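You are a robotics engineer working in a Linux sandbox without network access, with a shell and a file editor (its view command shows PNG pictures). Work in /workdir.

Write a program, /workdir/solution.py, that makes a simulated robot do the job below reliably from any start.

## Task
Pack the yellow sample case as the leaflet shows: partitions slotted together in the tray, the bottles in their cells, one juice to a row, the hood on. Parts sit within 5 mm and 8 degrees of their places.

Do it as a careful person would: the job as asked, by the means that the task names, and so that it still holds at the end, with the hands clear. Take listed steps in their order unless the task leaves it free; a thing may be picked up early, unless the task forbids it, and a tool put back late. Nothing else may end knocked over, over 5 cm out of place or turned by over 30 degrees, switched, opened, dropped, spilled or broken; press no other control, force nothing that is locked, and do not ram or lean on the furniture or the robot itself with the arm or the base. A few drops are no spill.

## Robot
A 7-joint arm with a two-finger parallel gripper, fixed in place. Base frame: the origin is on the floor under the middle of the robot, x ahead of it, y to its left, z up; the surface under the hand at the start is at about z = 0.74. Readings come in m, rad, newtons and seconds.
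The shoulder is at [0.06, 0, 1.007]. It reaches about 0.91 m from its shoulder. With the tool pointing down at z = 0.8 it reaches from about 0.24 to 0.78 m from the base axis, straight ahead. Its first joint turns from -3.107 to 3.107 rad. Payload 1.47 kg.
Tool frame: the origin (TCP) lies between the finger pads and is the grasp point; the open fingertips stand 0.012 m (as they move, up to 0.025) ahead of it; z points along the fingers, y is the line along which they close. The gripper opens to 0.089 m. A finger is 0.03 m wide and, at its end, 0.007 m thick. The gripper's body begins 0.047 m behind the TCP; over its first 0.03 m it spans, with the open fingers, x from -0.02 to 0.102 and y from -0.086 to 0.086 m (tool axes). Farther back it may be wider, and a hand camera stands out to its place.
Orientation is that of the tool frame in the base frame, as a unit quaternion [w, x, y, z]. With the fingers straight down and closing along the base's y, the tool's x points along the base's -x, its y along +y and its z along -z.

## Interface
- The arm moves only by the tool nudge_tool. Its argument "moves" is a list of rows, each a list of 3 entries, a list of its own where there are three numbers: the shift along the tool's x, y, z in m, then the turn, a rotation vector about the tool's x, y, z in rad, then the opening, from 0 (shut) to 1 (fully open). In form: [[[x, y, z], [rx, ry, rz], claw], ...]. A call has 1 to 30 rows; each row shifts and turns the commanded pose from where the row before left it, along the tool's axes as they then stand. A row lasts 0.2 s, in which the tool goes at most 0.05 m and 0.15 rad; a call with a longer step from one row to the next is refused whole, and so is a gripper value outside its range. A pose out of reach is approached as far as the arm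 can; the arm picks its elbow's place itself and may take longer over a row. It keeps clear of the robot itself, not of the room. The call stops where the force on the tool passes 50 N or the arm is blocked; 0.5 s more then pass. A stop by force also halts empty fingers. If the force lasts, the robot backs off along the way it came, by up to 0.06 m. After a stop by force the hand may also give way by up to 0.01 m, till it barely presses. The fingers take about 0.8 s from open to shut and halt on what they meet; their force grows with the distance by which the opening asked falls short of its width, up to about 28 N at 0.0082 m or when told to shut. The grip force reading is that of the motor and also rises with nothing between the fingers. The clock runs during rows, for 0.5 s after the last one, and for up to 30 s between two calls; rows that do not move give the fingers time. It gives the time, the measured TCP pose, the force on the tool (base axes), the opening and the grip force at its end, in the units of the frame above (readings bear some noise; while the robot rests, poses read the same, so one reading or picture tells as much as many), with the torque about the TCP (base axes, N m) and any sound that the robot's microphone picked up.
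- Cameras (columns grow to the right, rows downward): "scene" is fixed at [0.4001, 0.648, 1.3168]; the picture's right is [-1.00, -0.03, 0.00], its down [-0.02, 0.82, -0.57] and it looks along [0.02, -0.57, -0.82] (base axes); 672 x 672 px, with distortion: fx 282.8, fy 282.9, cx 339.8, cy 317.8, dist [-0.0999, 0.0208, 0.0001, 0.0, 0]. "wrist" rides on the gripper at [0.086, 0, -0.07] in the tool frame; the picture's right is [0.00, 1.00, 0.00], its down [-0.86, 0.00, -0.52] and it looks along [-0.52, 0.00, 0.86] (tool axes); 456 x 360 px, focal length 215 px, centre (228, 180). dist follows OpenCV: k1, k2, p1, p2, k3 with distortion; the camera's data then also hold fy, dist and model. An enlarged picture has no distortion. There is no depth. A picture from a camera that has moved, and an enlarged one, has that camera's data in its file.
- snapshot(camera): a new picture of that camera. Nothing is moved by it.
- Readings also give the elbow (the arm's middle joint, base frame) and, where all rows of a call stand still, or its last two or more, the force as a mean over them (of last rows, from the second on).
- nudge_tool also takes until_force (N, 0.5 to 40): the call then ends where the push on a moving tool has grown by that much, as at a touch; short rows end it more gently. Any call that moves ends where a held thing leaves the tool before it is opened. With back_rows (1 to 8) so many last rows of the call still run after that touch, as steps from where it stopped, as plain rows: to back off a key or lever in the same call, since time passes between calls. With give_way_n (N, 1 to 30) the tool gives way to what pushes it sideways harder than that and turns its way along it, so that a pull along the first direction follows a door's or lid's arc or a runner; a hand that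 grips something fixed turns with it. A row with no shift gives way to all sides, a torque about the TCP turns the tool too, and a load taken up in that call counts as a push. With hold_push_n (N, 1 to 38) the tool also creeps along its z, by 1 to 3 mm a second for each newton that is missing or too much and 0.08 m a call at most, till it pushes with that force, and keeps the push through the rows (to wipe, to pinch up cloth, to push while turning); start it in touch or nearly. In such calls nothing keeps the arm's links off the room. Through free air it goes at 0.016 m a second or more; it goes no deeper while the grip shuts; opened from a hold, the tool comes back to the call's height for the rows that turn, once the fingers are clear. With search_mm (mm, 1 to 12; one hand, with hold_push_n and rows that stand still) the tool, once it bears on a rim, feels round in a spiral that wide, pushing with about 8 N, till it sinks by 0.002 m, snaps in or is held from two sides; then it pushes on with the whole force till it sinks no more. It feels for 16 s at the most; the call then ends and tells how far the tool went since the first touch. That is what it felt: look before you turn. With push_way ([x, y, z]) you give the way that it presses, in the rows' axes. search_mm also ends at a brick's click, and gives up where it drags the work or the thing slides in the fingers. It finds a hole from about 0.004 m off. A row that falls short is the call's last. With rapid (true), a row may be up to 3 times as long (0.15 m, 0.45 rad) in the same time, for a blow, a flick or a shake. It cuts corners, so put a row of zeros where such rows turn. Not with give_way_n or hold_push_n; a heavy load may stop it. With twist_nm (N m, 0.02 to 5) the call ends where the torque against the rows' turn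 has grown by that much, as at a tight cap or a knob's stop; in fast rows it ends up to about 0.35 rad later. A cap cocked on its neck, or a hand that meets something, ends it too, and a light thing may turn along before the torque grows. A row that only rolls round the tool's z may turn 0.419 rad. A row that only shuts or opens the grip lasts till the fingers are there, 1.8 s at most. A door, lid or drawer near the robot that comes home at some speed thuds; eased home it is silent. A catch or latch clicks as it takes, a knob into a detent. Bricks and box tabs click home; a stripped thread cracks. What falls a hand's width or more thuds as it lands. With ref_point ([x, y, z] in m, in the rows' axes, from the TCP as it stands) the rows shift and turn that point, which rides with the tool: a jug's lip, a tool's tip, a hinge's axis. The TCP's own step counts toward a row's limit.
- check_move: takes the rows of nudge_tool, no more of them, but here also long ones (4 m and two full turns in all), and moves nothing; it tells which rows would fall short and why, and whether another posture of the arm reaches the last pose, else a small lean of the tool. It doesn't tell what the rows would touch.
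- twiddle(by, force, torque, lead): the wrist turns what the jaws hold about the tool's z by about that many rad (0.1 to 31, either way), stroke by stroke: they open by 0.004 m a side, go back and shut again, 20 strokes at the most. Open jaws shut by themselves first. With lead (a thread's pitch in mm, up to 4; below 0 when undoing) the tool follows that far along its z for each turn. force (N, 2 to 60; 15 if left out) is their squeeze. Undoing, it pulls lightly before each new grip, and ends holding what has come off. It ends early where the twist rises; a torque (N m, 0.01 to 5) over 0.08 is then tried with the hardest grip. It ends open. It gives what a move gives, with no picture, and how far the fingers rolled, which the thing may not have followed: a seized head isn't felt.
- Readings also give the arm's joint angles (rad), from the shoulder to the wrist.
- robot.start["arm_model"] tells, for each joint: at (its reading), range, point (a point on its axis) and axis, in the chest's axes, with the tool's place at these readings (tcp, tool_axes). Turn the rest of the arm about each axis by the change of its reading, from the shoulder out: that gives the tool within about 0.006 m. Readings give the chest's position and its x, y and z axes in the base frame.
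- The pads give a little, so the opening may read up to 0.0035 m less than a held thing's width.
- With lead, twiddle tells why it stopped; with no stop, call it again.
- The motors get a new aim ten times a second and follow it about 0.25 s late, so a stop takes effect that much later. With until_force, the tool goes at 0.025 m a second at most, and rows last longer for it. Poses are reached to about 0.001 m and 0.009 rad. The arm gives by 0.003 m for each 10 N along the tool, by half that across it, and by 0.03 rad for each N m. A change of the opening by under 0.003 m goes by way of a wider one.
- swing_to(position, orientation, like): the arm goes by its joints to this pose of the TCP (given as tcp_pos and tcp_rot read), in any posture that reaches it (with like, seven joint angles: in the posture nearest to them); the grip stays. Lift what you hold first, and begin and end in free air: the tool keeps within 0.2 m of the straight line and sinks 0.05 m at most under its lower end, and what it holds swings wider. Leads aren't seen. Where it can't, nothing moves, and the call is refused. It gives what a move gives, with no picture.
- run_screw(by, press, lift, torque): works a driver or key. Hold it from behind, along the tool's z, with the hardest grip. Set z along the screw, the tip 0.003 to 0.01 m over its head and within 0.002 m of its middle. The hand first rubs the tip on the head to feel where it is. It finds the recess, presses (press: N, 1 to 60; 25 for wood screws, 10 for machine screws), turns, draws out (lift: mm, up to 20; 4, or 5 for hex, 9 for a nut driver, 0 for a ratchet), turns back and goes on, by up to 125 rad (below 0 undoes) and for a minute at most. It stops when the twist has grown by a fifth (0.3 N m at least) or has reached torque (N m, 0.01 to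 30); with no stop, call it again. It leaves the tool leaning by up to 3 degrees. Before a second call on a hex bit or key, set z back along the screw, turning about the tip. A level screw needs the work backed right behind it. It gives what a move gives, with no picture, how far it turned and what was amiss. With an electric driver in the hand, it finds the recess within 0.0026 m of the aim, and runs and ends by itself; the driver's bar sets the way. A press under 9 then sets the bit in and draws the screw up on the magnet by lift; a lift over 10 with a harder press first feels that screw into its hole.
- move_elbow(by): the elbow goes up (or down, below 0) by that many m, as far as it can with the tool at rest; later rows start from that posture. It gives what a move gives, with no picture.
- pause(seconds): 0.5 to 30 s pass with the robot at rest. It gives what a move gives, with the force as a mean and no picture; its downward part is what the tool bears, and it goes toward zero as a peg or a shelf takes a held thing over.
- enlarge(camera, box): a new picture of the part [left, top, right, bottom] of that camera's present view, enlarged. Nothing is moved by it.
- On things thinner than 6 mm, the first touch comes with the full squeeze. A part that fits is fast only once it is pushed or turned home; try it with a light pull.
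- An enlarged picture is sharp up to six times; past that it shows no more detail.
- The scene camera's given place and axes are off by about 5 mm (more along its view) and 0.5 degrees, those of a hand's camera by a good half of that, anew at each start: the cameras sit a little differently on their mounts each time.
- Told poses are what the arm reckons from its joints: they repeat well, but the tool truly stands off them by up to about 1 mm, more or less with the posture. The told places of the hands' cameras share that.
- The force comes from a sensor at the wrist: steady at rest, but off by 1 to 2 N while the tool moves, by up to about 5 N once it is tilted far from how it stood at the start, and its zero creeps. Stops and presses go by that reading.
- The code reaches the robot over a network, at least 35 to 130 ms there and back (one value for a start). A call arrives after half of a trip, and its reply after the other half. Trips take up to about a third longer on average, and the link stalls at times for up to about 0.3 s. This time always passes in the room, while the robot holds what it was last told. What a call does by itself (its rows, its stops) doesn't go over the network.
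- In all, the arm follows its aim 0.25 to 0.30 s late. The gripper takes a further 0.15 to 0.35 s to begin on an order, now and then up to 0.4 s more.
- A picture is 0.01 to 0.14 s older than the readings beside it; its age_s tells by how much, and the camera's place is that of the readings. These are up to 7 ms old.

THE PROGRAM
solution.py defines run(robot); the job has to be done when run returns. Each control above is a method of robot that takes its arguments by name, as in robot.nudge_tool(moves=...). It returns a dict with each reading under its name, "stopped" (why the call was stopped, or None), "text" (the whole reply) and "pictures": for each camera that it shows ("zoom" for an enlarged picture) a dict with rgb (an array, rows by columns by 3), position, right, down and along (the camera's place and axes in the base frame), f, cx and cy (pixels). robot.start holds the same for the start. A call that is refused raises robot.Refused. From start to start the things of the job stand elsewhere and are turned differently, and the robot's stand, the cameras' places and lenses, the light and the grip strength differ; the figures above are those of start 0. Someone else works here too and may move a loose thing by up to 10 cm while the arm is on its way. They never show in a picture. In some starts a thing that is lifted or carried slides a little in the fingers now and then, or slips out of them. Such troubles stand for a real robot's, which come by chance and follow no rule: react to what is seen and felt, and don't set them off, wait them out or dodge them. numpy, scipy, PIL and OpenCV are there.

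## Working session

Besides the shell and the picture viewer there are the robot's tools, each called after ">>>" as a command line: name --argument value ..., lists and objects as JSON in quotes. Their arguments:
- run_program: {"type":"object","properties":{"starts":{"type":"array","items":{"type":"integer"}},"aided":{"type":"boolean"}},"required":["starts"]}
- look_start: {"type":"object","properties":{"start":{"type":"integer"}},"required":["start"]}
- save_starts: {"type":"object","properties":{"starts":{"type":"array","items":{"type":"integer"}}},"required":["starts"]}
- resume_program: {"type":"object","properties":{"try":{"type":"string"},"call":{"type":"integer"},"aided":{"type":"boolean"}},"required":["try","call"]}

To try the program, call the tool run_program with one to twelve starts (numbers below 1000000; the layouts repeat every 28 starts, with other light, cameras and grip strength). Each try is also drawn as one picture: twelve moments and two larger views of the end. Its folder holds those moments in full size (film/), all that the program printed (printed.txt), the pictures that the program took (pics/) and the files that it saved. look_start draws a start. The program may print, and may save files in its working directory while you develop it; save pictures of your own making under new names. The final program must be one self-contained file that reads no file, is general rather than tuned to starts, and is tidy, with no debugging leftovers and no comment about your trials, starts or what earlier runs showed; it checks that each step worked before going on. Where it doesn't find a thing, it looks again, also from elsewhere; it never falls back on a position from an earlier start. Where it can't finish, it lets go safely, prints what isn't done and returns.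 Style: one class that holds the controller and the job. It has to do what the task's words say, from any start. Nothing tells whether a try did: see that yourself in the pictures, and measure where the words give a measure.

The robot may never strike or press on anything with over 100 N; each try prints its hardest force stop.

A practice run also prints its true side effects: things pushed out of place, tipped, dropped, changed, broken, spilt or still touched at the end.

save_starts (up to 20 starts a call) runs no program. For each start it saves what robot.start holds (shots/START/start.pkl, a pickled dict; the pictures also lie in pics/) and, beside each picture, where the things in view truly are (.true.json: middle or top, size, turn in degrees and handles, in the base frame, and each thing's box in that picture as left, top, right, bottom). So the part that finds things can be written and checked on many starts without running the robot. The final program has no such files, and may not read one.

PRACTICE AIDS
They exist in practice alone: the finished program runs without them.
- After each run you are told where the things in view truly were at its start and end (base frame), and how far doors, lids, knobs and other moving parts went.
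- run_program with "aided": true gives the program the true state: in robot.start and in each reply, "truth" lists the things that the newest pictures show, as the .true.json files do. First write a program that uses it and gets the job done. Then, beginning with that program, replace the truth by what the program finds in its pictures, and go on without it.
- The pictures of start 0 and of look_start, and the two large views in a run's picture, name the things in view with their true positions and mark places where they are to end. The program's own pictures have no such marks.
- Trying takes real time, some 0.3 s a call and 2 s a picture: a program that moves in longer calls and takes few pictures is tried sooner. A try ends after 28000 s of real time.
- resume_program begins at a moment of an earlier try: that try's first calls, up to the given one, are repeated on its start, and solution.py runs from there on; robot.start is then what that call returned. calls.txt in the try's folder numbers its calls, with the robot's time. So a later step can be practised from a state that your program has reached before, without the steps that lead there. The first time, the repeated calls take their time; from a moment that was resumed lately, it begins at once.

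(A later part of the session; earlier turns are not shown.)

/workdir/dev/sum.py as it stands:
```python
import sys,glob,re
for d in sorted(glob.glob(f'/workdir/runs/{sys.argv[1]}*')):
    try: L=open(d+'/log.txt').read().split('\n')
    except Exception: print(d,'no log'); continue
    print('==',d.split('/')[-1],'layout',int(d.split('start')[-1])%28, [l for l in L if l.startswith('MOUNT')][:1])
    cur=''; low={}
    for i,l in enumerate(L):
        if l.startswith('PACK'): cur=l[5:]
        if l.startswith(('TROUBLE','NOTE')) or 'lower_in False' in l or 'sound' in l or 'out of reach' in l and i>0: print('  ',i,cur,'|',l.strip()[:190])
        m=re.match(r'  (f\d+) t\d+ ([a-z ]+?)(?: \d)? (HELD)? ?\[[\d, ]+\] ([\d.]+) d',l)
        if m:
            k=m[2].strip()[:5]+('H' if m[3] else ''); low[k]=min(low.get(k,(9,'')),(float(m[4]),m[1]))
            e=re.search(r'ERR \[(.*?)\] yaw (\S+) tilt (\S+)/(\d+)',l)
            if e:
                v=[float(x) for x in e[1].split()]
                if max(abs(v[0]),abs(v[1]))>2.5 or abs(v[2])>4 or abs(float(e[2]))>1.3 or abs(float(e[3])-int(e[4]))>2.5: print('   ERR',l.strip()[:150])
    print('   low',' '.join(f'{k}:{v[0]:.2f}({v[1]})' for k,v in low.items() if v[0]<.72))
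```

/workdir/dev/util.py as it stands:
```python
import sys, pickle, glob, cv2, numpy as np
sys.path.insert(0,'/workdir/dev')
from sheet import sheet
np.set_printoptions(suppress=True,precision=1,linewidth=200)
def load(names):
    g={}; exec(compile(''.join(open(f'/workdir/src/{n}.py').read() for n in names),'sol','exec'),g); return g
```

>>> run_program --starts '[115,118,119,120]' --aided true

```text
start 115: the program ran to its end; ended at 1995 s after 1470 calls; force stops 0; side effects: none; picture: runs/023_start115/film.png
truly, at the start (base frame, m): shelf tray middle [0.458, 0.208, 0.765], turned -179.0 degrees; long partition middle [0.47, 0.419, 0.786], turned -81.0 degrees; short partition middle [0.375, 0.404, 0.786], turned -81.0 degrees; short partition middle [0.423, 0.412, 0.786], turned -81.0 degrees; orange juice bottle middle [0.599, 0.371, 0.796], turned 64.0 degrees; orange juice bottle middle [0.614, 0.173, 0.796], turned -7.0 degrees; orange juice bottle middle [0.492, 0.302, 0.796], turned 94.0 degrees; apple juice bottle middle [0.58, 0.078, 0.796], turned -84.0 degrees; apple juice bottle middle [0.336, 0.093, 0.796], turned -54.0 degrees; apple juice bottle middle [0.486, 0.058, 0.796], turned -79.0 degrees; case hood middle [0.431, -0.138, 0.805], turned 42.0 degrees; leaflet middle [0.8, 0.13, 0.873], turned -105.0 degrees
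truly, at the end (base frame, m): shelf tray middle [0.457, 0.214, 0.765], turned -176.0 degrees; long partition middle [0.457, 0.214, 0.783], turned -176.0 degrees; short partition middle [0.432, 0.212, 0.783], turned -90.0 degrees; short partition middle [0.481, 0.216, 0.783], turned -104.0 degrees; orange juice bottle middle [0.648, 0.317, 0.796], turned 127.0 degrees; orange juice bottle middle [0.409, 0.235, 0.799], turned 10.0 degrees; orange juice bottle middle [0.457, 0.239, 0.799], turned -44.0 degrees; apple juice bottle middle [0.684, -0.173, 0.796], turned -106.0 degrees; apple juice bottle middle [0.336, 0.093, 0.796], turned -54.0 degrees; apple juice bottle middle [0.486, 0.058, 0.796], turned -79.0 degrees; case hood middle [0.446, -0.142, 0.805], turned 41.0 degrees; leaflet middle [0.8, 0.13, 0.873], turned -105.0 degrees; partition holder middle [0.421, 0.411, 0.752], turned -81.0 degrees
truly, parts that move: pump button slides from 0 (shut) to 4 (open) mm: -0 at the start, -0 to -0 on the way, -0 at the end
test drop; looking again
test drop; looking again
the fingers missed the orange bottle 2; looking again
the orange bottle 2 does not go in; looking again
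the fingers met something beside the orange bottle 3; looking again
test drop; looking again
the orange bottle 3 does not go in; looking again
the orange bottle 3 does not go in; looking again
the orange bottle 3 does not go in; looking again
the orange bottle 3 does not go in; looking again
the orange bottle 3 does not go in; looking again
the orange bottle 3 does not go in; looking again
the orange bottle 3 does not go in; looking again
the orange bottle 3 does not go in; looking again
the orange bottle 3 does not go in; looking again
the orange bottle 3 does not go in; looking again
the orange bottle 3 does not go in; looking again
Not done: orange bottle 3, apple bottle 1, apple bottle 2, apple bottle 3, hood

start 118: the program ran to its end; ended at 66 s after 64 calls; force stops 0; side effects: none; picture: runs/023_start118/film.png
truly, at the start (base frame, m): shelf tray middle [0.413, 0.143, 0.765], turned -81.0 degrees; long partition middle [0.502, 0.439, 0.786], turned -106.0 degrees; short partition middle [0.41, 0.466, 0.786], turned -106.0 degrees; short partition middle [0.456, 0.452, 0.786], turned -106.0 degrees; orange juice bottle middle [0.543, 0.317, 0.796], turned -79.0 degrees; orange juice bottle middle [0.437, 0.309, 0.796], turned 93.0 degrees; orange juice bottle middle [0.597, 0.412, 0.796], turned -174.0 degrees; apple juice bottle middle [0.46, 0.006, 0.796], turned -89.0 degrees; apple juice bottle middle [0.581, 0.02, 0.796], turned 132.0 degrees; apple juice bottle middle [0.596, -0.121, 0.796], turned 163.0 degrees; case hood middle [0.467, -0.218, 0.805], turned -74.0 degrees; partition holder middle [0.454, 0.453, 0.752], turned -106.0 degrees
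truly, at the end (base frame, m): shelf tray middle [0.413, 0.143, 0.765], turned -81.0 degrees; long partition middle [0.502, 0.439, 0.786], turned -106.0 degrees; short partition middle [0.41, 0.466, 0.786], turned -106.0 degrees; short partition middle [0.456, 0.452, 0.786], turned -106.0 degrees; orange juice bottle middle [0.543, 0.317, 0.796], turned -79.0 degrees; orange juice bottle middle [0.437, 0.309, 0.796], turned 93.0 degrees; orange juice bottle middle [0.597, 0.412, 0.796], turned -174.0 degrees; apple juice bottle middle [0.46, 0.006, 0.796], turned -89.0 degrees; apple juice bottle middle [0.581, 0.02, 0.796], turned 132.0 degrees; apple juice bottle middle [0.596, -0.121, 0.796], turned 163.0 degrees; case hood middle [0.467, -0.218, 0.805], turned -74.0 degrees
the arm met something on its way; looking again
it found no way there; nothing moved; looking again
it found no way there; nothing moved; looking again
it found no way there; nothing moved; looking again
it found no way there; nothing moved; looking again
it found no way there; nothing moved; looking again
it found no way there; nothing moved; looking again
it found no way there; nothing moved; looking again
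it found no way there; nothing moved; looking again
it found no way there; nothing moved; looking again
it found no way there; nothing moved; looking again
it found no way there; nothing moved; looking again
it found no way there; nothing moved; looking again
it found no way there; nothing moved; looking again
it found no way there; nothing moved; looking again
it found no way there; nothing moved; looking again
it found no way there; nothing moved; looking again
Not done: long partition, short partition 1, short partition 2, orange bottle 1, orange bottle 2, orange bottle 3, apple bottle 1, apple bottle 2, apple bottle 3, hood

start 119: the program ran to its end; ended at 1791 s after 1200 calls; force stops 0; side effects: jc apple2 on the floor; jc orange2 was dropped, not set down; jc orange0 was dropped, not set down; jc orange1 was dropped, not set down; jc apple2 was dropped, not set down; picture: runs/023_start119/film.png
truly, at the start (base frame, m): shelf tray middle [0.31, 0.333, 0.765], turned 129.0 degrees; long partition middle [0.12, 0.633, 0.786], turned -60.0 degrees; short partition middle [0.038, 0.585, 0.786], turned -60.0 degrees; short partition middle [0.079, 0.609, 0.786], turned -60.0 degrees; orange juice bottle middle [0.151, 0.721, 0.796], turned -142.0 degrees; orange juice bottle middle [0.162, 0.512, 0.796], turned -41.0 degrees; orange juice bottle middle [0.085, 0.474, 0.796], turned 124.0 degrees; apple juice bottle middle [0.309, 0.517, 0.796], turned 103.0 degrees; apple juice bottle middle [0.63, 0.378, 0.796], turned 45.0 degrees; apple juice bottle middle [0.386, 0.435, 0.796], turned 23.0 degrees; case hood middle [0.53, 0.203, 0.805], turned 92.0 degrees; partition holder middle [0.078, 0.608, 0.752], turned -60.0 degrees
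truly, at the end (base frame, m): shelf tray middle [0.311, 0.335, 0.765], turned 129.0 degrees; long partition middle [0.31, 0.335, 0.783], turned -51.0 degrees; short partition middle [0.295, 0.354, 0.783], turned -143.0 degrees; short partition middle [0.326, 0.316, 0.783], turned -144.0 degrees; orange juice bottle middle [0.361, 0.311, 0.799], turned -153.0 degrees; orange juice bottle middle [0.299, 0.387, 0.799], turned -37.0 degrees; orange juice bottle middle [0.33, 0.349, 0.799], turned -152.0 degrees; apple juice bottle middle [0.261, 0.357, 0.799], turned 117.0 degrees; apple juice bottle middle [0.291, 0.319, 0.799], turned 66.0 degrees; apple juice bottle middle [0.864, -0.514, 0.021], turned -41.0 degrees; case hood middle [0.53, 0.203, 0.805], turned 92.0 degrees
test drop; looking again
test drop; looking again
test drop; looking again
test drop; looking again
test drop; looking again
the fingers missed the apple bottle 3; looking again
the fingers missed the apple bottle 3; looking again
the fingers missed the apple bottle 3; looking again
the fingers missed the apple bottle 3; looking again
the fingers missed the apple bottle 3; looking again
the fingers missed the apple bottle 3; looking again
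the fingers missed the apple bottle 3; looking again
the fingers missed the apple bottle 3; looking again
the fingers missed the apple bottle 3; looking again
the fingers missed the apple bottle 3; looking again
the fingers missed the apple bottle 3; looking again
the arm fell short of a pose; looking again
Not done: apple bottle 3, hood

start 120: the program ran to its end; ended at 1213 s after 835 calls; force stops 0; side effects: none; picture: runs/023_start120/film.png
truly, at the start (base frame, m): shelf tray middle [0.531, 0.278, 0.765], turned -124.0 degrees; long partition middle [0.487, 0.576, 0.786], turned -86.0 degrees; short partition middle [0.391, 0.57, 0.786], turned -86.0 degrees; short partition middle [0.439, 0.573, 0.786], turned -86.0 degrees; orange juice bottle middle [0.347, 0.15, 0.796], turned 54.0 degrees; orange juice bottle middle [0.59, 0.573, 0.796], turned 101.0 degrees; orange juice bottle middle [0.344, 0.46, 0.796], turned -103.0 degrees; apple juice bottle middle [0.378, 0.052, 0.796], turned -11.0 degrees; apple juice bottle middle [0.534, 0.032, 0.796], turned 71.0 degrees; apple juice bottle middle [0.36, 0.367, 0.796], turned -146.0 degrees; case hood middle [0.43, -0.11, 0.805], turned -32.0 degrees; partition holder middle [0.437, 0.573, 0.752], turned -86.0 degrees
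truly, at the end (base frame, m): shelf tray middle [0.509, 0.302, 0.765], turned -112.0 degrees; long partition middle [0.51, 0.303, 0.783], turned -112.0 degrees; short partition middle [0.519, 0.325, 0.783], turned 176.0 degrees; short partition middle [0.502, 0.281, 0.783], turned 157.0 degrees; orange juice bottle middle [0.613, 0.286, 0.761], turned -158.0 degrees; orange juice bottle middle [0.59, 0.573, 0.796], turned 101.0 degrees; orange juice bottle middle [0.344, 0.46, 0.796], turned -103.0 degrees; apple juice bottle middle [0.378, 0.052, 0.796], turned -11.0 degrees; apple juice bottle middle [0.534, 0.032, 0.796], turned 71.0 degrees; apple juice bottle middle [0.36, 0.367, 0.796], turned -146.0 degrees; case hood middle [0.43, -0.11, 0.805], turned -32.0 degrees; leaflet middle [0.754, 0.17, 0.873], turned -83.0 degrees; partition holder middle [0.437, 0.572, 0.752], turned -86.0 degrees
test drop; looking again
there is no room to work in; looking again
there is no room to work in; looking again
there is no room to work in; looking again
there is no room to work in; looking again
there is no room to work in; looking again
there is no room to work in; looking again
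there is no room to work in; looking again
there is no room to work in; looking again
there is no room to work in; looking again
there is no room to work in; looking again
there is no room to work in; looking again
there is no room to work in; looking again
there is no room to work in; looking again
there is no room to work in; looking again
there is no room to work in; looking again
there is no room to work in; looking again
Not done: orange bottle 1, orange bottle 2, orange bottle 3, apple bottle 1, apple bottle 2, apple bottle 3, hood
```

```bash
cd /workdir; python dev/sum.py 023 | grep -v "test drop" | cut -c1-210
```

```text
== 023_start115 layout 3 ['MOUNT [-1.7  0.4 -3. ] [-3.  -1.3 -0. ]']
   20 long partition t63 | lower_in False left 41.5 [-0.1  0.3  0. ]
   79 orange bottle 2 t354 | NOTE stray e3 orange bottle 2 [399, 291, 762] t91 h-3 ERR [-0.6 -0.4 -0.7] yaw 0.0 tilt 90.6/90 f44
   80 orange bottle 2 t354 | NOTE  grasp orange bottle 2 slant 46 roll 2.30 stretch 0.257 w 57.6 F 0.0 z 768.9 [ 1.1  0.3 -0.4] q [-0.4  0.3  0.7  2.6 -1.7  0.8 -0.5]
   81 orange bottle 2 t354 | TROUBLE t398 the fingers missed the orange bottle 2 ['fetch', 'take', 'grasp', 'grasp']
   86 orange bottle 2 t436 | NOTE stray e5 orange bottle 2 [399, 293, 762] t91 h-91 ERR [-0.7  0.8 -0.1] yaw 0.0 tilt 90.6/90 f45
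   87 orange bottle 2 t436 | NOTE  grasp orange bottle 2 slant 55 roll 2.30 stretch 0.258 w 29.5 F 23.2 z 768.1 [ 1.6  0.4 -0.6] q [-0.2  0.3  0.5  2.6 -1.8  1.  -0.4]
   ERR f46 t493 orange bottle 2 HELD [81] 0.81 d [-18.8  -0.2  -4.8] [0.2 6.2 0.1] ERR [-22.   -1.6  -8.8] yaw 0.0 tilt 6.5/17
   ERR f48 t495 orange bottle 2 HELD [82] 0.80 d [ 0.6 -0.8  2.7] [-0.4 -0.4 -0.4] ERR [-22.2  -1.6  -5.6] yaw 0.0 tilt 0.6/23
   93 orange bottle 2 t436 | lower_in False left 75.9 [ 0.4 -0.4  0.4]
   ERR f50 t505 orange bottle 2 HELD [83] 0.81 d [-0.1  0.1 -6.9] [0.  0.3 0. ] ERR [-21.4  -1.8 -12.9] yaw 0.0 tilt 0.1/23
   97 orange bottle 2 t436 | lower_in False left 69.0 [ 0.5 -0.7  0.4]
   ERR f52 t515 orange bottle 2 HELD [84] 0.80 d [ 3.1 -2.  -7.4] [-1.5 -2.3 -1.4] ERR [-21.5  -1.6 -19.1] yaw 0.0 tilt 2.7/23
   101 orange bottle 2 t436 | lower_in False left 62.2 [ 0.4 -0.4  0.1]
   ERR f54 t526 orange bottle 2 HELD [85] 0.84 d [ 0.1 -0.8 -0.7] [-0.6 -0.1 -0.5] ERR [-21.3  -2.6 -19.8] yaw 0.0 tilt 0.6/21
   105 orange bottle 2 t436 | lower_in False left 60.9 [0.4 0.  0.2]
   106 orange bottle 2 t436 | NOTE set_down orange bottle 2 [649.2 316.2 740. ] tilt 0 slant 40
   107 orange bottle 2 t436 | TROUBLE t550 the orange bottle 2 does not go in ['put_in', 'put_in']
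   123 orange bottle 3 t621 | NOTE stray e7 orange bottle 3 [535, 30, 762] t91 h-177 ERR [-0.7  0.8 -0.1] yaw 0.0 tilt 90.7/90 f63
   124 orange bottle 3 t621 | NOTE ease e8 orange bottle 3 t643
   125 orange bottle 3 t621 | NOTE  grasp orange bottle 3 slant 22 roll -1.53 stretch 0.507 w 42.0 F 22.4 z 776.2 [-0.1 -0.3  1. ] q [ 0.4  0.7 -0.5  1.7  0.3  1.2  1.3]
   126 orange bottle 3 t621 | NOTE set_down orange bottle 3 [ 738.4 -189.1  761. ] tilt 90 slant 0
   129 orange bottle 3 t621 | NOTE stray e9 orange bottle 3 [684, -177, 762] t91 h74 ERR [-1.  -0.3  0.2] yaw 0.0 tilt 90.5/90 f64
   130 orange bottle 3 t621 | NOTE ease e10 orange bottle 3 t703
   132 orange bottle 3 t621 | TROUBLE t716 the fingers met something beside the orange bottle 3 ['fetch', 'ease', 'ease', 'take']
   137 orange bottle 3 t757 | NOTE stray e12 orange bottle 3 [683, -177, 762] t91 h74 ERR [-1.  -0.3  0.3] yaw 0.0 tilt 90.7/90 f65
   138 orange bottle 3 t757 | NOTE ease e13 orange bottle 3 t779
   139 orange bottle 3 t757 | NOTE  grasp orange bottle 3 slant 31 roll 0.00 stretch 0.452 w 41.5 F 22.3 z 773.7 [ 0.8 -0.3  0. ] q [ 0.1  0.6 -0.   2.   0.3 -0.  -0.3]
   140 orange bottle 3 t757 | NOTE set_down orange bottle 3 [ 370.4 -383.1  740. ] tilt 0 slant 60
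   150 orange bottle 3 t870 | NOTE stray e15 orange bottle 3 [574, 127, 761] t90 h-91 ERR [-0.  -0.5  0.1] yaw 0.0 tilt 90.5/90 f67
   151 orange bottle 3 t870 | NOTE ease e16 orange bottle 3 t894
   154 orange bottle 3 t870 | NOTE set_down apple bottle 1 [ 684.2 -173.2  740. ] tilt 0 slant 0
   157 orange bottle 3 t870 | NOTE stray e17 orange bottle 3 [574, 127, 762] t91 h-90 ERR [-0.  -0.7 -0. ] yaw 0.0 tilt 90.5/90 f69
   158 orange bottle 3 t870 | NOTE ease e18 orange bottle 3 t946
   159 orange bottle 3 t870 | NOTE  grasp orange bottle 3 slant 31 roll -0.26 stretch 0.564 w 42.0 F 22.6 z 775.9 [-0.1 -0.7  0.8] q [ 0.1  0.8 -0.2  1.4  0.2  1.4  0.1]
   160 orange bottle 3 t870 | NOTE set_down orange bottle 3 [648.  316.7 740. ] tilt 0 slant 60
   169 orange bottle 3 t870 | lower_in False left 79.8 [-0.1 -0.8  0.4]
   173 orange bottle 3 t870 | lower_in False left 79.9 [ 0.  -0.7  0.8]
   177 orange bottle 3 t870 | lower_in False left 79.8 [-0.2 -0.6  0.6]
   181 orange bottle 3 t870 | lower_in False left 79.6 [-0.1 -0.7  0.5]
   182 orange bottle 3 t870 | NOTE set_down orange bottle 3 [648.  316.7 740. ] tilt 0 slant 0
   184 orange bottle 3 t870 | TROUBLE t1053 the orange bottle 3 does not go in ['put_in', 'put_in']
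   195 orange bottle 3 t1079 | lower_in False left 79.5 [-0.2 -0.8  0.5]
   199 orange bottle 3 t1079 | lower_in False left 79.6 [-0.4 -1.   0.8]
   203 orange bottle 3 t1079 | lower_in False left 79.9 [-0.2 -1.   1.1]
   207 orange bottle 3 t1079 | lower_in False left 79.9 [-0.2 -1.   0.6]
   208 orange bottle 3 t1079 | NOTE set_down orange bottle 3 [648.  316.6 740. ] tilt 0 slant 0
   210 orange bottle 3 t1079 | TROUBLE t1150 the orange bottle 3 does not go in ['put_in', 'put_in']
   221 orange bottle 3 t1174 | lower_in False left 79.7 [-0.4 -0.9  0.9]
   225 orange bottle 3 t1174 | lower_in False left 79.5 [-0.3 -0.9  0.8]
   229 orange bottle 3 t1174 | lower_in False left 79.7 [-0.3 -0.8  0.9]
   233 orange bottle 3 t1174 | lower_in False left 79.8 [-0.3 -0.7  0.7]
   234 orange bottle 3 t1174 | NOTE set_down orange bottle 3 [649.2 314.6 740. ] tilt 0 slant 0
   236 orange bottle 3 t1174 | TROUBLE t1246 the orange bottle 3 does not go in ['put_in', 'put_in']
   247 orange bottle 3 t1266 | lower_in False left 80.0 [-0.5 -0.9  0.7]
   251 orange bottle 3 t1266 | lower_in False left 80.0 [-0.4 -1.   0.8]
   255 orange bottle 3 t1266 | lower_in False left 79.9 [-0.5 -0.9  0.8]
   259 orange bottle 3 t1266 | lower_in False left 79.9 [-0.4 -0.6  0.9]
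   260 orange bottle 3 t1266 | NOTE set_down orange bottle 3 [649.3 315.2 740. ] tilt 0 slant 0
   262 orange bottle 3 t1266 | TROUBLE t1338 the orange bottle 3 does not go in ['put_in', 'put_in']
   273 orange bottle 3 t1358 | lower_in False left 79.7 [-0.7 -0.6  0.8]
   277 orange bottle 3 t1358 | lower_in False left 79.4 [-0.6 -0.9  0.9]
   281 orange bottle 3 t1358 | lower_in False left 79.6 [-0.4 -0.9  0.9]
   285 orange bottle 3 t1358 | lower_in False left 79.7 [-0.6 -0.8  0.6]
   286 orange bottle 3 t1358 | NOTE set_down orange bottle 3 [649.6 314.5 740. ] tilt 0 slant 0
   288 orange bottle 3 t1358 | TROUBLE t1431 the orange bottle 3 does not go in ['put_in', 'put_in']
   299 orange bottle 3 t1454 | lower_in False left 79.7 [-0.1 -0.7  0.4]
   303 orange bottle 3 t1454 | lower_in False left 79.9 [ 0.  -0.8  0.6]
   307 orange bottle 3 t1454 | lower_in False left 79.6 [ 0.  -0.3  0.6]
   311 orange bottle 3 t1454 | lower_in False left 79.7 [-0.1 -0.9  0.5]
   312 orange bottle 3 t1454 | NOTE set_down orange bottle 3 [648.1 316.2 740. ] tilt 0 slant 0
   314 orange bottle 3 t1454 | TROUBLE t1526 the orange bottle 3 does not go in ['put_in', 'put_in']
   325 orange bottle 3 t1547 | lower_in False left 79.8 [-0.2 -1.   0.5]
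   329 orange bottle 3 t1547 | lower_in False left 79.3 [-0.2 -0.7  0.8]
   333 orange bottle 3 t1547 | lower_in False left 79.8 [ 0.2 -0.7  0.5]
   337 orange bottle 3 t1547 | lower_in False left 79.9 [-0.1 -0.7  0.6]
   338 orange bottle 3 t1547 | NOTE set_down orange bottle 3 [648.6 317.1 740. ] tilt 0 slant 1
   340 orange bottle 3 t1547 | TROUBLE t1617 the orange bottle 3 does not go in ['put_in', 'put_in']
   351 orange bottle 3 t1640 | lower_in False left 79.7 [ 0.  -0.9  0.6]
   355 orange bottle 3 t1640 | lower_in False left 79.6 [-0.3 -1.   0.6]
   359 orange bottle 3 t1640 | lower_in False left 79.7 [ 0.  -1.   0.7]
   363 orange bottle 3 t1640 | lower_in False left 80.0 [ 0.1 -0.9  1. ]
   364 orange bottle 3 t1640 | NOTE set_down orange bottle 3 [648.2 317.3 740. ] tilt 0 slant 0
   366 orange bottle 3 t1640 | TROUBLE t1713 the orange bottle 3 does not go in ['put_in', 'put_in']
   377 orange bottle 3 t1734 | lower_in False left 79.9 [ 0.2 -1.1  0.7]
   381 orange bottle 3 t1734 | lower_in False left 79.7 [-0.1 -1.1  0.9]
   385 orange bottle 3 t1734 | lower_in False left 80.0 [ 0.  -1.1  0.9]
   389 orange bottle 3 t1734 | lower_in False left 79.9 [-0.2 -1.   0.9]
   390 orange bottle 3 t1734 | NOTE set_down orange bottle 3 [649.  315.5 740. ] tilt 0 slant 0
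   392 orange bottle 3 t1734 | TROUBLE t1806 the orange bottle 3 does not go in ['put_in', 'put_in']
   403 orange bottle 3 t1827 | lower_in False left 79.8 [-0.2 -1.1  0.4]
   407 orange bottle 3 t1827 | lower_in False left 79.7 [-0.1 -1.1  0.5]
   411 orange bottle 3 t1827 | lower_in False left 79.8 [-0.3 -1.1  0.8]
   415 orange bottle 3 t1827 | lower_in False left 79.8 [-0.2 -1.2  0.6]
   416 orange bottle 3 t1827 | NOTE set_down orange bottle 3 [648.6 316.7 740. ] tilt 0 slant 0
   418 orange bottle 3 t1827 | TROUBLE t1900 the orange bottle 3 does not go in ['put_in', 'put_in']
   429 orange bottle 3 t1924 | lower_in False left 79.8 [-0.4 -1.1  0.7]
   433 orange bottle 3 t1924 | lower_in False left 79.9 [-0.2 -1.3  0.5]
   437 orange bottle 3 t1924 | lower_in False left 79.2 [-0.2 -1.3  0.7]
   441 orange bottle 3 t1924 | lower_in False left 79.7 [-0.1 -1.1  0.5]
   442 orange bottle 3 t1924 | NOTE set_down orange bottle 3 [649.3 315.8 740. ] tilt 0 slant 1
   444 orange bottle 3 t1924 | TROUBLE t1995 the orange bottle 3 does not go in ['put_in', 'put_in']
   low 
== 023_start118 layout 6 []
   3  | TROUBLE t49 the arm met something on its way ['look_round', 'look_at', 'go', 'travel']
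   low 
== 023_start119 layout 7 ['MOUNT [1.  1.  2.6] [1.  1.8 0.2]']
   57 orange bottle 1 t247 | NOTE stray e2 orange bottle 1 [187, 547, 762] t90 h-156 ERR [ 1.4 -0.   0.6] yaw 0.0 tilt 90.0/90 f34
   58 orange bottle 1 t247 | NOTE ease e3 orange bottle 1 t271
   59 orange bottle 1 t247 | NOTE  grasp orange bottle 1 slant 45 roll -2.47 stretch 0.633 w 42.1 F 27.4 z 774.0 [ 0.  -1.1  2.8] q [ 0.3  1.2 -0.3  0.8 -0.1  1.8  2.6]
   60 orange bottle 1 t247 | NOTE set_down orange bottle 1 [593.7   1.5 740. ] tilt 0 slant 45
   81 orange bottle 2 t404 | NOTE stray e5 orange bottle 2 [249, 478, 762] t90 h-151 ERR [-0.9  1.1 -0. ] yaw 0.0 tilt 90.0/90 f43
   82 orange bottle 2 t404 | NOTE ease e6 orange bottle 2 t427
   83 orange bottle 2 t404 | NOTE  grasp orange bottle 2 slant 30 roll 2.44 stretch 0.526 w 42.1 F 27.4 z 775.1 [ 0.   0.  -0.2] q [-0.4  0.7  0.3  1.7  0.1  1.2 -2.6]
   84 orange bottle 2 t404 | NOTE set_down orange bottle 2 [594.2   1.7 740. ] tilt 0 slant 60
   105 orange bottle 3 t570 | NOTE stray e8 orange bottle 3 [272, 681, 787] t57 h-99 ERR [ 0.  -0.6  0.4] yaw 0.0 tilt 56.6/57 f52
   106 orange bottle 3 t570 | NOTE ease e9 orange bottle 3 t596
   107 orange bottle 3 t570 | NOTE  grasp orange bottle 3 slant 3 roll -0.35 stretch 0.623 w 42.1 F 27.8 z 803.4 [ 0.3  0.3 -0.5] q [-0.1  1.   0.2  1.  -0.2  1.1  0.4]
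   108 orange bottle 3 t570 | NOTE set_down orange bottle 3 [195.9 495.5 740. ] tilt 0 slant 60
   151 apple bottle 3 t811 | NOTE stray e11 apple bottle 3 [381, 436, 762] t90 h148 ERR [0.6 1.1 0.6] yaw 0.0 tilt 90.2/90 f75
   152 apple bottle 3 t811 | NOTE ease e12 apple bottle 3 t832
   153 apple bottle 3 t811 | NOTE  grasp apple bottle 3 slant 30 roll 0.07 stretch 0.609 w 41.0 F 28.2 z 775.9 [ 0.2  0.4 -0.8] q [-0.   1.   0.   1.1 -0.1  1.6 -0. ]
   154 apple bottle 3 t811 | NOTE set_down apple bottle 3 [294.2 595.3 740. ] tilt 0 slant 60
   157 apple bottle 3 t811 | NOTE stray e13 apple bottle 3 [296, 600, 798] t0 h179 ERR [ 0.6 -0.8  1.5] yaw 0.0 tilt 0.3/0 f76
   165 apple bottle 3 t933 | NOTE stray e15 apple bottle 3 [341, 540, 762] t90 h162 ERR [0.1 1.3 0.2] yaw 0.0 tilt 90.3/90 f77
   166 apple bottle 3 t933 | NOTE ease e16 apple bottle 3 t955
   167 apple bottle 3 t933 | NOTE  grasp apple bottle 3 slant 0 roll 0.16 stretch 0.534 w 41.0 F 27.7 z 777.8 [ 0.6  0.7 -0.4] q [-0.2  0.7  0.2  1.6 -0.2  0.9 -0. ]
   168 apple bottle 3 t933 | NOTE set_down apple bottle 3 [193.1 477.8 761. ] tilt 90 slant 0
   171 apple bottle 3 t933 | NOTE stray e17 apple bottle 3 [146, 446, 761] t90 h124 ERR [ 0.4 -0.8  0.1] yaw 0.0 tilt 90.1/90 f78
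   172 apple bottle 3 t933 | NOTE  grasp apple bottle 3 slant 45 roll 2.27 stretch 0.268 w 56.9 F 0.2 z 769.6 [ 0.1  0.9 -0.1] q [-0.5  0.3  0.7  2.6 -1.7  0.9 -0.6]
   173 apple bottle 3 t933 | TROUBLE t1033 the fingers missed the apple bottle 3 ['fetch', 'take', 'grasp', 'grasp']
   178 apple bottle 3 t1061 | NOTE stray e19 apple bottle 3 [147, 445, 761] t90 h124 ERR [0.7 0.2 0.6] yaw 0.0 tilt 89.8/90 f79
   179 apple bottle 3 t1061 | NOTE  grasp apple bottle 3 slant 45 roll 2.28 stretch 0.265 w 56.2 F 0.1 z 769.9 [ 0.1  0.5 -0.4] q [-0.2  0.2  0.5  2.6 -1.7  0.8 -0.6]
   180 apple bottle 3 t1061 | TROUBLE t1100 the fingers missed the apple bottle 3 ['fetch', 'take', 'grasp', 'grasp']
   185 apple bottle 3 t1128 | NOTE stray e21 apple bottle 3 [148, 445, 761] t90 h125 ERR [0.1 0.1 0.4] yaw 0.0 tilt 89.8/90 f80
   186 apple bottle 3 t1128 | NOTE  grasp apple bottle 3 slant 45 roll 2.30 stretch 0.262 w 56.9 F 0.1 z 770.2 [ 0.   0.8 -0.3] q [-0.3  0.2  0.5  2.6 -1.7  0.8 -0.6]
   187 apple bottle 3 t1128 | TROUBLE t1168 the fingers missed the apple bottle 3 ['fetch', 'take', 'grasp', 'grasp']
   192 apple bottle 3 t1196 | NOTE stray e23 apple bottle 3 [148, 445, 760] t90 h125 ERR [-0.3  0.9  0.8] yaw 0.0 tilt 89.7/90 f81
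   193 apple bottle 3 t1196 | NOTE  grasp apple bottle 3 slant 45 roll 2.31 stretch 0.261 w 56.2 F 0.0 z 769.1 [ 0.1  1.  -0.2] q [-0.5  0.3  0.7  2.6 -1.7  0.8 -0.6]
   194 apple bottle 3 t1196 | TROUBLE t1235 the fingers missed the apple bottle 3 ['fetch', 'take', 'grasp', 'grasp']
   199 apple bottle 3 t1265 | NOTE stray e25 apple bottle 3 [148, 445, 761] t90 h-53 ERR [-0.6 -0.1  0.5] yaw 0.0 tilt 89.9/90 f82
   200 apple bottle 3 t1265 | NOTE  grasp apple bottle 3 slant 45 roll 2.33 stretch 0.258 w 56.5 F 0.1 z 769.0 [ 0.3  0.7 -0.2] q [-0.3  0.2  0.5  2.6 -1.7  0.8 -0.5]
   201 apple bottle 3 t1265 | TROUBLE t1304 the fingers missed the apple bottle 3 ['fetch', 'take', 'grasp', 'grasp']
   206 apple bottle 3 t1332 | NOTE stray e27 apple bottle 3 [149, 445, 761] t90 h127 ERR [0.6 0.5 0.8] yaw 0.0 tilt 89.8/90 f83
   207 apple bottle 3 t1332 | NOTE  grasp apple bottle 3 slant 45 roll 2.33 stretch 0.256 w 57.2 F 0.1 z 769.6 [ 0.2  0.9 -0.1] q [-0.5  0.3  0.7  2.6 -1.8  0.8 -0.6]
   208 apple bottle 3 t1332 | TROUBLE t1372 the fingers missed the apple bottle 3 ['fetch', 'take', 'grasp', 'grasp']
   213 apple bottle 3 t1400 | NOTE stray e29 apple bottle 3 [149, 445, 761] t90 h-53 ERR [-1.4  0.5  0.1] yaw 0.0 tilt 90.2/90 f84
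   214 apple bottle 3 t1400 | NOTE  grasp apple bottle 3 slant 45 roll 2.33 stretch 0.257 w 56.9 F 0.1 z 769.1 [ 0.3  1.3 -0.4] q [-0.5  0.3  0.7  2.6 -1.8  0.8 -0.5]
   215 apple bottle 3 t1400 | TROUBLE t1439 the fingers missed the apple bottle 3 ['fetch', 'take', 'grasp', 'grasp']
   220 apple bottle 3 t1466 | NOTE stray e31 apple bottle 3 [149, 445, 761] t90 h41 ERR [-0.3 -1.  -0.1] yaw 0.0 tilt 90.1/90 f85
   221 apple bottle 3 t1466 | NOTE  grasp apple bottle 3 slant 45 roll 2.36 stretch 0.253 w 56.9 F 0.0 z 769.5 [ 0.   1.  -0.4] q [-0.3  0.2  0.5  2.6 -1.8  0.8 -0.5]
   222 apple bottle 3 t1466 | TROUBLE t1504 the fingers missed the apple bottle 3 ['fetch', 'take', 'grasp', 'grasp']
   227 apple bottle 3 t1530 | NOTE stray e33 apple bottle 3 [150, 444, 761] t90 h-51 ERR [-1.1 -0.3  0.8] yaw 0.0 tilt 89.8/90 f86
   228 apple bottle 3 t1530 | NOTE  grasp apple bottle 3 slant 45 roll 2.37 stretch 0.251 w 56.5 F 0.1 z 768.8 [ 0.   0.9 -0.3] q [-0.5  0.3  0.7  2.6 -1.8  0.8 -0.6]
   229 apple bottle 3 t1530 | TROUBLE t1568 the fingers missed the apple bottle 3 ['fetch', 'take', 'grasp', 'grasp']
   234 apple bottle 3 t1594 | NOTE stray e35 apple bottle 3 [150, 445, 761] t90 h-51 ERR [-0.4  1.2  0.3] yaw 0.0 tilt 89.9/90 f87
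   235 apple bottle 3 t1594 | NOTE  grasp apple bottle 3 slant 45 roll 2.37 stretch 0.250 w 56.9 F 0.0 z 770.2 [ 0.   0.9 -0.5] q [-0.5  0.3  0.8  2.6 -1.8  0.8 -0.6]
   236 apple bottle 3 t1594 | TROUBLE t1632 the fingers missed the apple bottle 3 ['fetch', 'take', 'grasp', 'grasp']
   241 apple bottle 3 t1662 | NOTE stray e37 apple bottle 3 [150, 444, 760] t90 h-18 ERR [-0.7  1.1  0.6] yaw 0.0 tilt 89.6/90 f88
   242 apple bottle 3 t1662 | NOTE  grasp apple bottle 3 slant 45 roll 2.37 stretch 0.251 w 56.5 F 0.1 z 769.7 [ 0.1  1.1 -0.4] q [-0.5  0.3  0.8  2.6 -1.8  0.8 -0.6]
   243 apple bottle 3 t1662 | TROUBLE t1702 the fingers missed the apple bottle 3 ['fetch', 'take', 'grasp', 'grasp']
   248 apple bottle 3 t1727 | NOTE stray e39 apple bottle 3 [151, 444, 761] t90 h129 ERR [0.4 0.3 0.4] yaw 0.0 tilt 89.9/90 f89
   249 apple bottle 3 t1727 | NOTE  grasp apple bottle 3 slant 45 roll 2.38 stretch 0.249 w 30.2 F 27.7 z 769.8 [ 0.2  1.2 -0.7] q [-0.4  0.2  0.6  2.6 -1.8  0.7 -0.5]
   ERR f90 t1781 apple bottle 3 HELD [210] 0.88 d [ -3.    1.6 -11.2] [ 0.7 -1.2  0.7] ERR [-13.7   0.8  -9.9] yaw 0.0 tilt 1.5/15
   ERR f92 t1783 apple bottle 3 HELD [211] 0.92 d [ 0.1 -0.2 -0.4] [-0.1 -0.1 -0.1] ERR [-14.4   1.3 -10.2] yaw 0.0 tilt 1.2/15
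   254 apple bottle 3 t1727 | TROUBLE t1784 the arm fell short of a pose ['put_in', 'put_in', 'lower_in', 'lower_in', 'line', 'follow']
   255 apple bottle 3 t1727 | NOTE set_down apple bottle 3 [490.5 449.1 740. ] tilt 0 slant 44
   low orangH:0.71(f47) appleH:0.66(f62)
== 023_start120 layout 8 ['MOUNT [-1.2 -0.1  2.5] [1.8 1.7 1.5]']
   56 orange bottle 1 t266 | NOTE stray e2 orange bottle 1 [613, 285, 762] t91 h22 ERR [-0.9  0.6  0.7] yaw 0.0 tilt 90.5/90 f34
   57 orange bottle 1 t266 | NOTE ease e3 orange bottle 1 t289
   58 orange bottle 1 t266 | TROUBLE t289 there is no room to work in ['fetch', 'ease', 'ease', 'move_bottle_from']
   63 orange bottle 1 t325 | NOTE stray e5 orange bottle 1 [613, 285, 761] t90 h-158 ERR [0.6 0.2 0.6] yaw 0.0 tilt 90.1/90 f35
   64 orange bottle 1 t325 | NOTE ease e6 orange bottle 1 t348
   65 orange bottle 1 t325 | TROUBLE t348 there is no room to work in ['fetch', 'ease', 'ease', 'move_bottle_from']
   70 orange bottle 1 t389 | NOTE stray e8 orange bottle 1 [613, 285, 761] t90 h21 ERR [0.1 0.5 0.7] yaw 0.0 tilt 90.2/90 f36
   71 orange bottle 1 t389 | NOTE ease e9 orange bottle 1 t416
   72 orange bottle 1 t389 | TROUBLE t416 there is no room to work in ['fetch', 'ease', 'ease', 'move_bottle_from']
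   77 orange bottle 1 t456 | NOTE stray e11 orange bottle 1 [613, 285, 761] t90 h22 ERR [-0.3  0.5  0.8] yaw 0.0 tilt 90.2/90 f37
   78 orange bottle 1 t456 | NOTE ease e12 orange bottle 1 t481
   79 orange bottle 1 t456 | TROUBLE t481 there is no room to work in ['fetch', 'ease', 'ease', 'move_bottle_from']
   84 orange bottle 1 t518 | NOTE stray e14 orange bottle 1 [613, 285, 761] t90 h-158 ERR [0.3 0.1 0.6] yaw 0.0 tilt 90.0/90 f38
   85 orange bottle 1 t518 | NOTE ease e15 orange bottle 1 t542
   86 orange bottle 1 t518 | TROUBLE t542 there is no room to work in ['fetch', 'ease', 'ease', 'move_bottle_from']
   91 orange bottle 1 t581 | NOTE stray e17 orange bottle 1 [613, 285, 762] t90 h114 ERR [-0.8 -0.3  0.7] yaw 0.0 tilt 90.3/90 f39
   92 orange bottle 1 t581 | NOTE ease e18 orange bottle 1 t605
   93 orange bottle 1 t581 | TROUBLE t605 there is no room to work in ['fetch', 'ease', 'ease', 'move_bottle_from']
   98 orange bottle 1 t644 | NOTE stray e20 orange bottle 1 [613, 286, 762] t90 h-158 ERR [-0.1 -0.9  0.3] yaw 0.0 tilt 90.4/90 f40
   99 orange bottle 1 t644 | NOTE ease e21 orange bottle 1 t668
   100 orange bottle 1 t644 | TROUBLE t668 there is no room to work in ['fetch', 'ease', 'ease', 'move_bottle_from']
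   105 orange bottle 1 t707 | NOTE stray e23 orange bottle 1 [613, 285, 762] t91 h21 ERR [0.5 1.  0.4] yaw 0.0 tilt 90.7/90 f41
   106 orange bottle 1 t707 | NOTE ease e24 orange bottle 1 t732
   107 orange bottle 1 t707 | TROUBLE t732 there is no room to work in ['fetch', 'ease', 'ease', 'move_bottle_from']
   112 orange bottle 1 t772 | NOTE stray e26 orange bottle 1 [613, 285, 762] t90 h22 ERR [-1.   0.1  0.5] yaw 0.0 tilt 90.4/90 f42
   113 orange bottle 1 t772 | NOTE ease e27 orange bottle 1 t796
   114 orange bottle 1 t772 | TROUBLE t796 there is no room to work in ['fetch', 'ease', 'ease', 'move_bottle_from']
   119 orange bottle 1 t831 | NOTE stray e29 orange bottle 1 [613, 285, 762] t90 h-157 ERR [ 1.1 -0.   0.7] yaw 0.0 tilt 90.2/90 f43
   120 orange bottle 1 t831 | NOTE ease e30 orange bottle 1 t854
   121 orange bottle 1 t831 | TROUBLE t854 there is no room to work in ['fetch', 'ease', 'ease', 'move_bottle_from']
   126 orange bottle 1 t894 | NOTE stray e32 orange bottle 1 [613, 286, 762] t90 h-158 ERR [ 0.6 -0.7  0.4] yaw 0.0 tilt 90.4/90 f44
   127 orange bottle 1 t894 | NOTE ease e33 orange bottle 1 t918
   128 orange bottle 1 t894 | TROUBLE t918 there is no room to work in ['fetch', 'ease', 'ease', 'move_bottle_from']
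   133 orange bottle 1 t953 | NOTE stray e35 orange bottle 1 [613, 285, 763] t91 h22 ERR [-0.4  1.5  0.5] yaw 0.0 tilt 91.0/90 f45
   134 orange bottle 1 t953 | NOTE ease e36 orange bottle 1 t977
   135 orange bottle 1 t953 | TROUBLE t977 there is no room to work in ['fetch', 'ease', 'ease', 'move_bottle_from']
   140 orange bottle 1 t1011 | NOTE stray e38 orange bottle 1 [613, 285, 762] t90 h-157 ERR [ 1.  -0.1  0.7] yaw 0.0 tilt 90.4/90 f46
   141 orange bottle 1 t1011 | NOTE ease e39 orange bottle 1 t1034
   142 orange bottle 1 t1011 | TROUBLE t1034 there is no room to work in ['fetch', 'ease', 'ease', 'move_bottle_from']
   147 orange bottle 1 t1068 | NOTE stray e41 orange bottle 1 [613, 285, 761] t90 h22 ERR [0.1 0.5 0.6] yaw 0.0 tilt 89.9/90 f47
   148 orange bottle 1 t1068 | NOTE ease e42 orange bottle 1 t1090
   149 orange bottle 1 t1068 | TROUBLE t1090 there is no room to work in ['fetch', 'ease', 'ease', 'move_bottle_from']
   154 orange bottle 1 t1124 | NOTE stray e44 orange bottle 1 [613, 285, 762] t90 h22 ERR [-0.7  0.6  0.7] yaw 0.0 tilt 90.4/90 f48
   155 orange bottle 1 t1124 | NOTE ease e45 orange bottle 1 t1146
   156 orange bottle 1 t1124 | TROUBLE t1146 there is no room to work in ['fetch', 'ease', 'ease', 'move_bottle_from']
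   161 orange bottle 1 t1185 | NOTE stray e47 orange bottle 1 [613, 285, 761] t90 h-159 ERR [0.5 0.3 0.6] yaw 0.0 tilt 90.0/90 f49
   162 orange bottle 1 t1185 | NOTE ease e48 orange bottle 1 t1209
   163 orange bottle 1 t1185 | TROUBLE t1209 there is no room to work in ['fetch', 'ease', 'ease', 'move_bottle_from']
   low 
```

```bash
cd /workdir; head -5 runs/023_start118/log.txt | cut -c1-250; sed -n 24,36p runs/023_start118/calls.txt | tr '\n' ';'; grep -h "grasp" runs/023_start1{15,19,20}/log.txt | head -12 | cut -c1-170; cd dev; python rp.py 023_start120 34; cat > ../solution.py <<'E'
def run(robot):
    print(robot.start['text']); 
E
```

```text
SURVEY e0 [0, 1, 2, 3, 4, 5, 6, 7, 8] y100 y100 b77 g56 g39 g54 g27 g44 g19 o93 o62 o82 o61 o76 o56 table 550 93.6
   tray [-353, 456, 765] t0 h-111; holde [457, 455, 752] t0 h-106; orang [438, 309, 796] t0 h-167; orang [542, 319, 796] t0 h-115; orang [598, 413, 796] t0 h-14; apple [460, 4, 796] t0 h-34; apple [581, 19, 796] t0 h83; apple [599, -120, 796] t0 h88;
   t49 ['stopped in row 20: the arm was blocked (arm near t'] [-247.6  484.7 1018.7] [-1.  -0.7  0.2]
TROUBLE t49 the arm met something on its way ['look_round', 'look_at', 'go', 'travel']
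24 28.6 s snapshot;25 30.5 s nudge_tool;26 31.5 s nudge_tool;27 31.6 s snapshot;28 33.5 s nudge_tool;29 34.5 s nudge_tool;30 34.6 s snapshot;31 44.3 s nudge_tool;32 49.1 s nudge_tool;33 51.5 s nudge_tool;34 52.4 s nudge_tool;35 53.4 s nudge_tool;36 54.3 s nudge_tool;   grasp long partition slant 0 roll 0.92 stretch 0.515 w 2.9 F 20.0 z 820.9 [-0.1  0.2  0.1] q [ 0.1  0.6 -0.1  1.7  0.1  0.9 -1. ]
   grasp short partition 1 slant 0 roll 0.91 stretch 0.462 w 2.9 F 19.9 z 821.3 [-0.1  0.2  0.1] q [ 0.   0.4 -0.   2.   0.   0.8 -0.9]
   grasp short partition 2 slant 0 roll 0.85 stretch 0.424 w 2.9 F 20.2 z 821.7 [-0.1  0.4  0.5] q [-0.   0.3  0.   2.1  0.   0.7 -0.8]
   grasp orange bottle 1 slant 0 roll 0.01 stretch 0.460 w 27.6 F 22.8 z 854.6 [0.1 0.2 0.6] q [ 0.   0.3 -0.   2.   0.   0.9 -0. ]
   grasp orange bottle 1 slant 0 roll -0.00 stretch 0.513 w 27.6 F 22.9 z 855.5 [-0.2  0.1  0.3] q [ 0.1  0.5 -0.1  1.7  0.1  0.9 -0. ]
   grasp orange bottle 2 slant 0 roll -0.00 stretch 0.586 w 27.6 F 22.9 z 856.0 [-0.6  0.3  1.2] q [-0.   0.7  0.1  1.3 -0.1  1.1  0. ]
NOTE  grasp orange bottle 2 slant 46 roll 2.30 stretch 0.257 w 57.6 F 0.0 z 768.9 [ 1.1  0.3 -0.4] q [-0.4  0.3  0.7  2.6 -1.7  0.8 -0.5]
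TROUBLE t398 the fingers missed the orange bottle 2 ['fetch', 'take', 'grasp', 'grasp']
NOTE  grasp orange bottle 2 slant 55 roll 2.30 stretch 0.258 w 29.5 F 23.2 z 768.1 [ 1.6  0.4 -0.6] q [-0.2  0.3  0.5  2.6 -1.8  1.  -0.4]
   grasp orange bottle 2 slant 3 roll 0.00 stretch 0.625 w 27.6 F 22.7 z 856.1 [0.1 0.1 0.6] q [ 0.   0.9 -0.   0.9  0.   1.2 -0. ]
NOTE  grasp orange bottle 3 slant 22 roll -1.53 stretch 0.507 w 42.0 F 22.4 z 776.2 [-0.1 -0.3  1. ] q [ 0.4  0.7 -0.5  1.7  0.3  1.2  1.3]
NOTE  grasp orange bottle 3 slant 31 roll 0.00 stretch 0.452 w 41.5 F 22.3 z 773.7 [ 0.8 -0.3  0. ] q [ 0.1  0.6 -0.   2.   0.3 -0.  -0.3]
```

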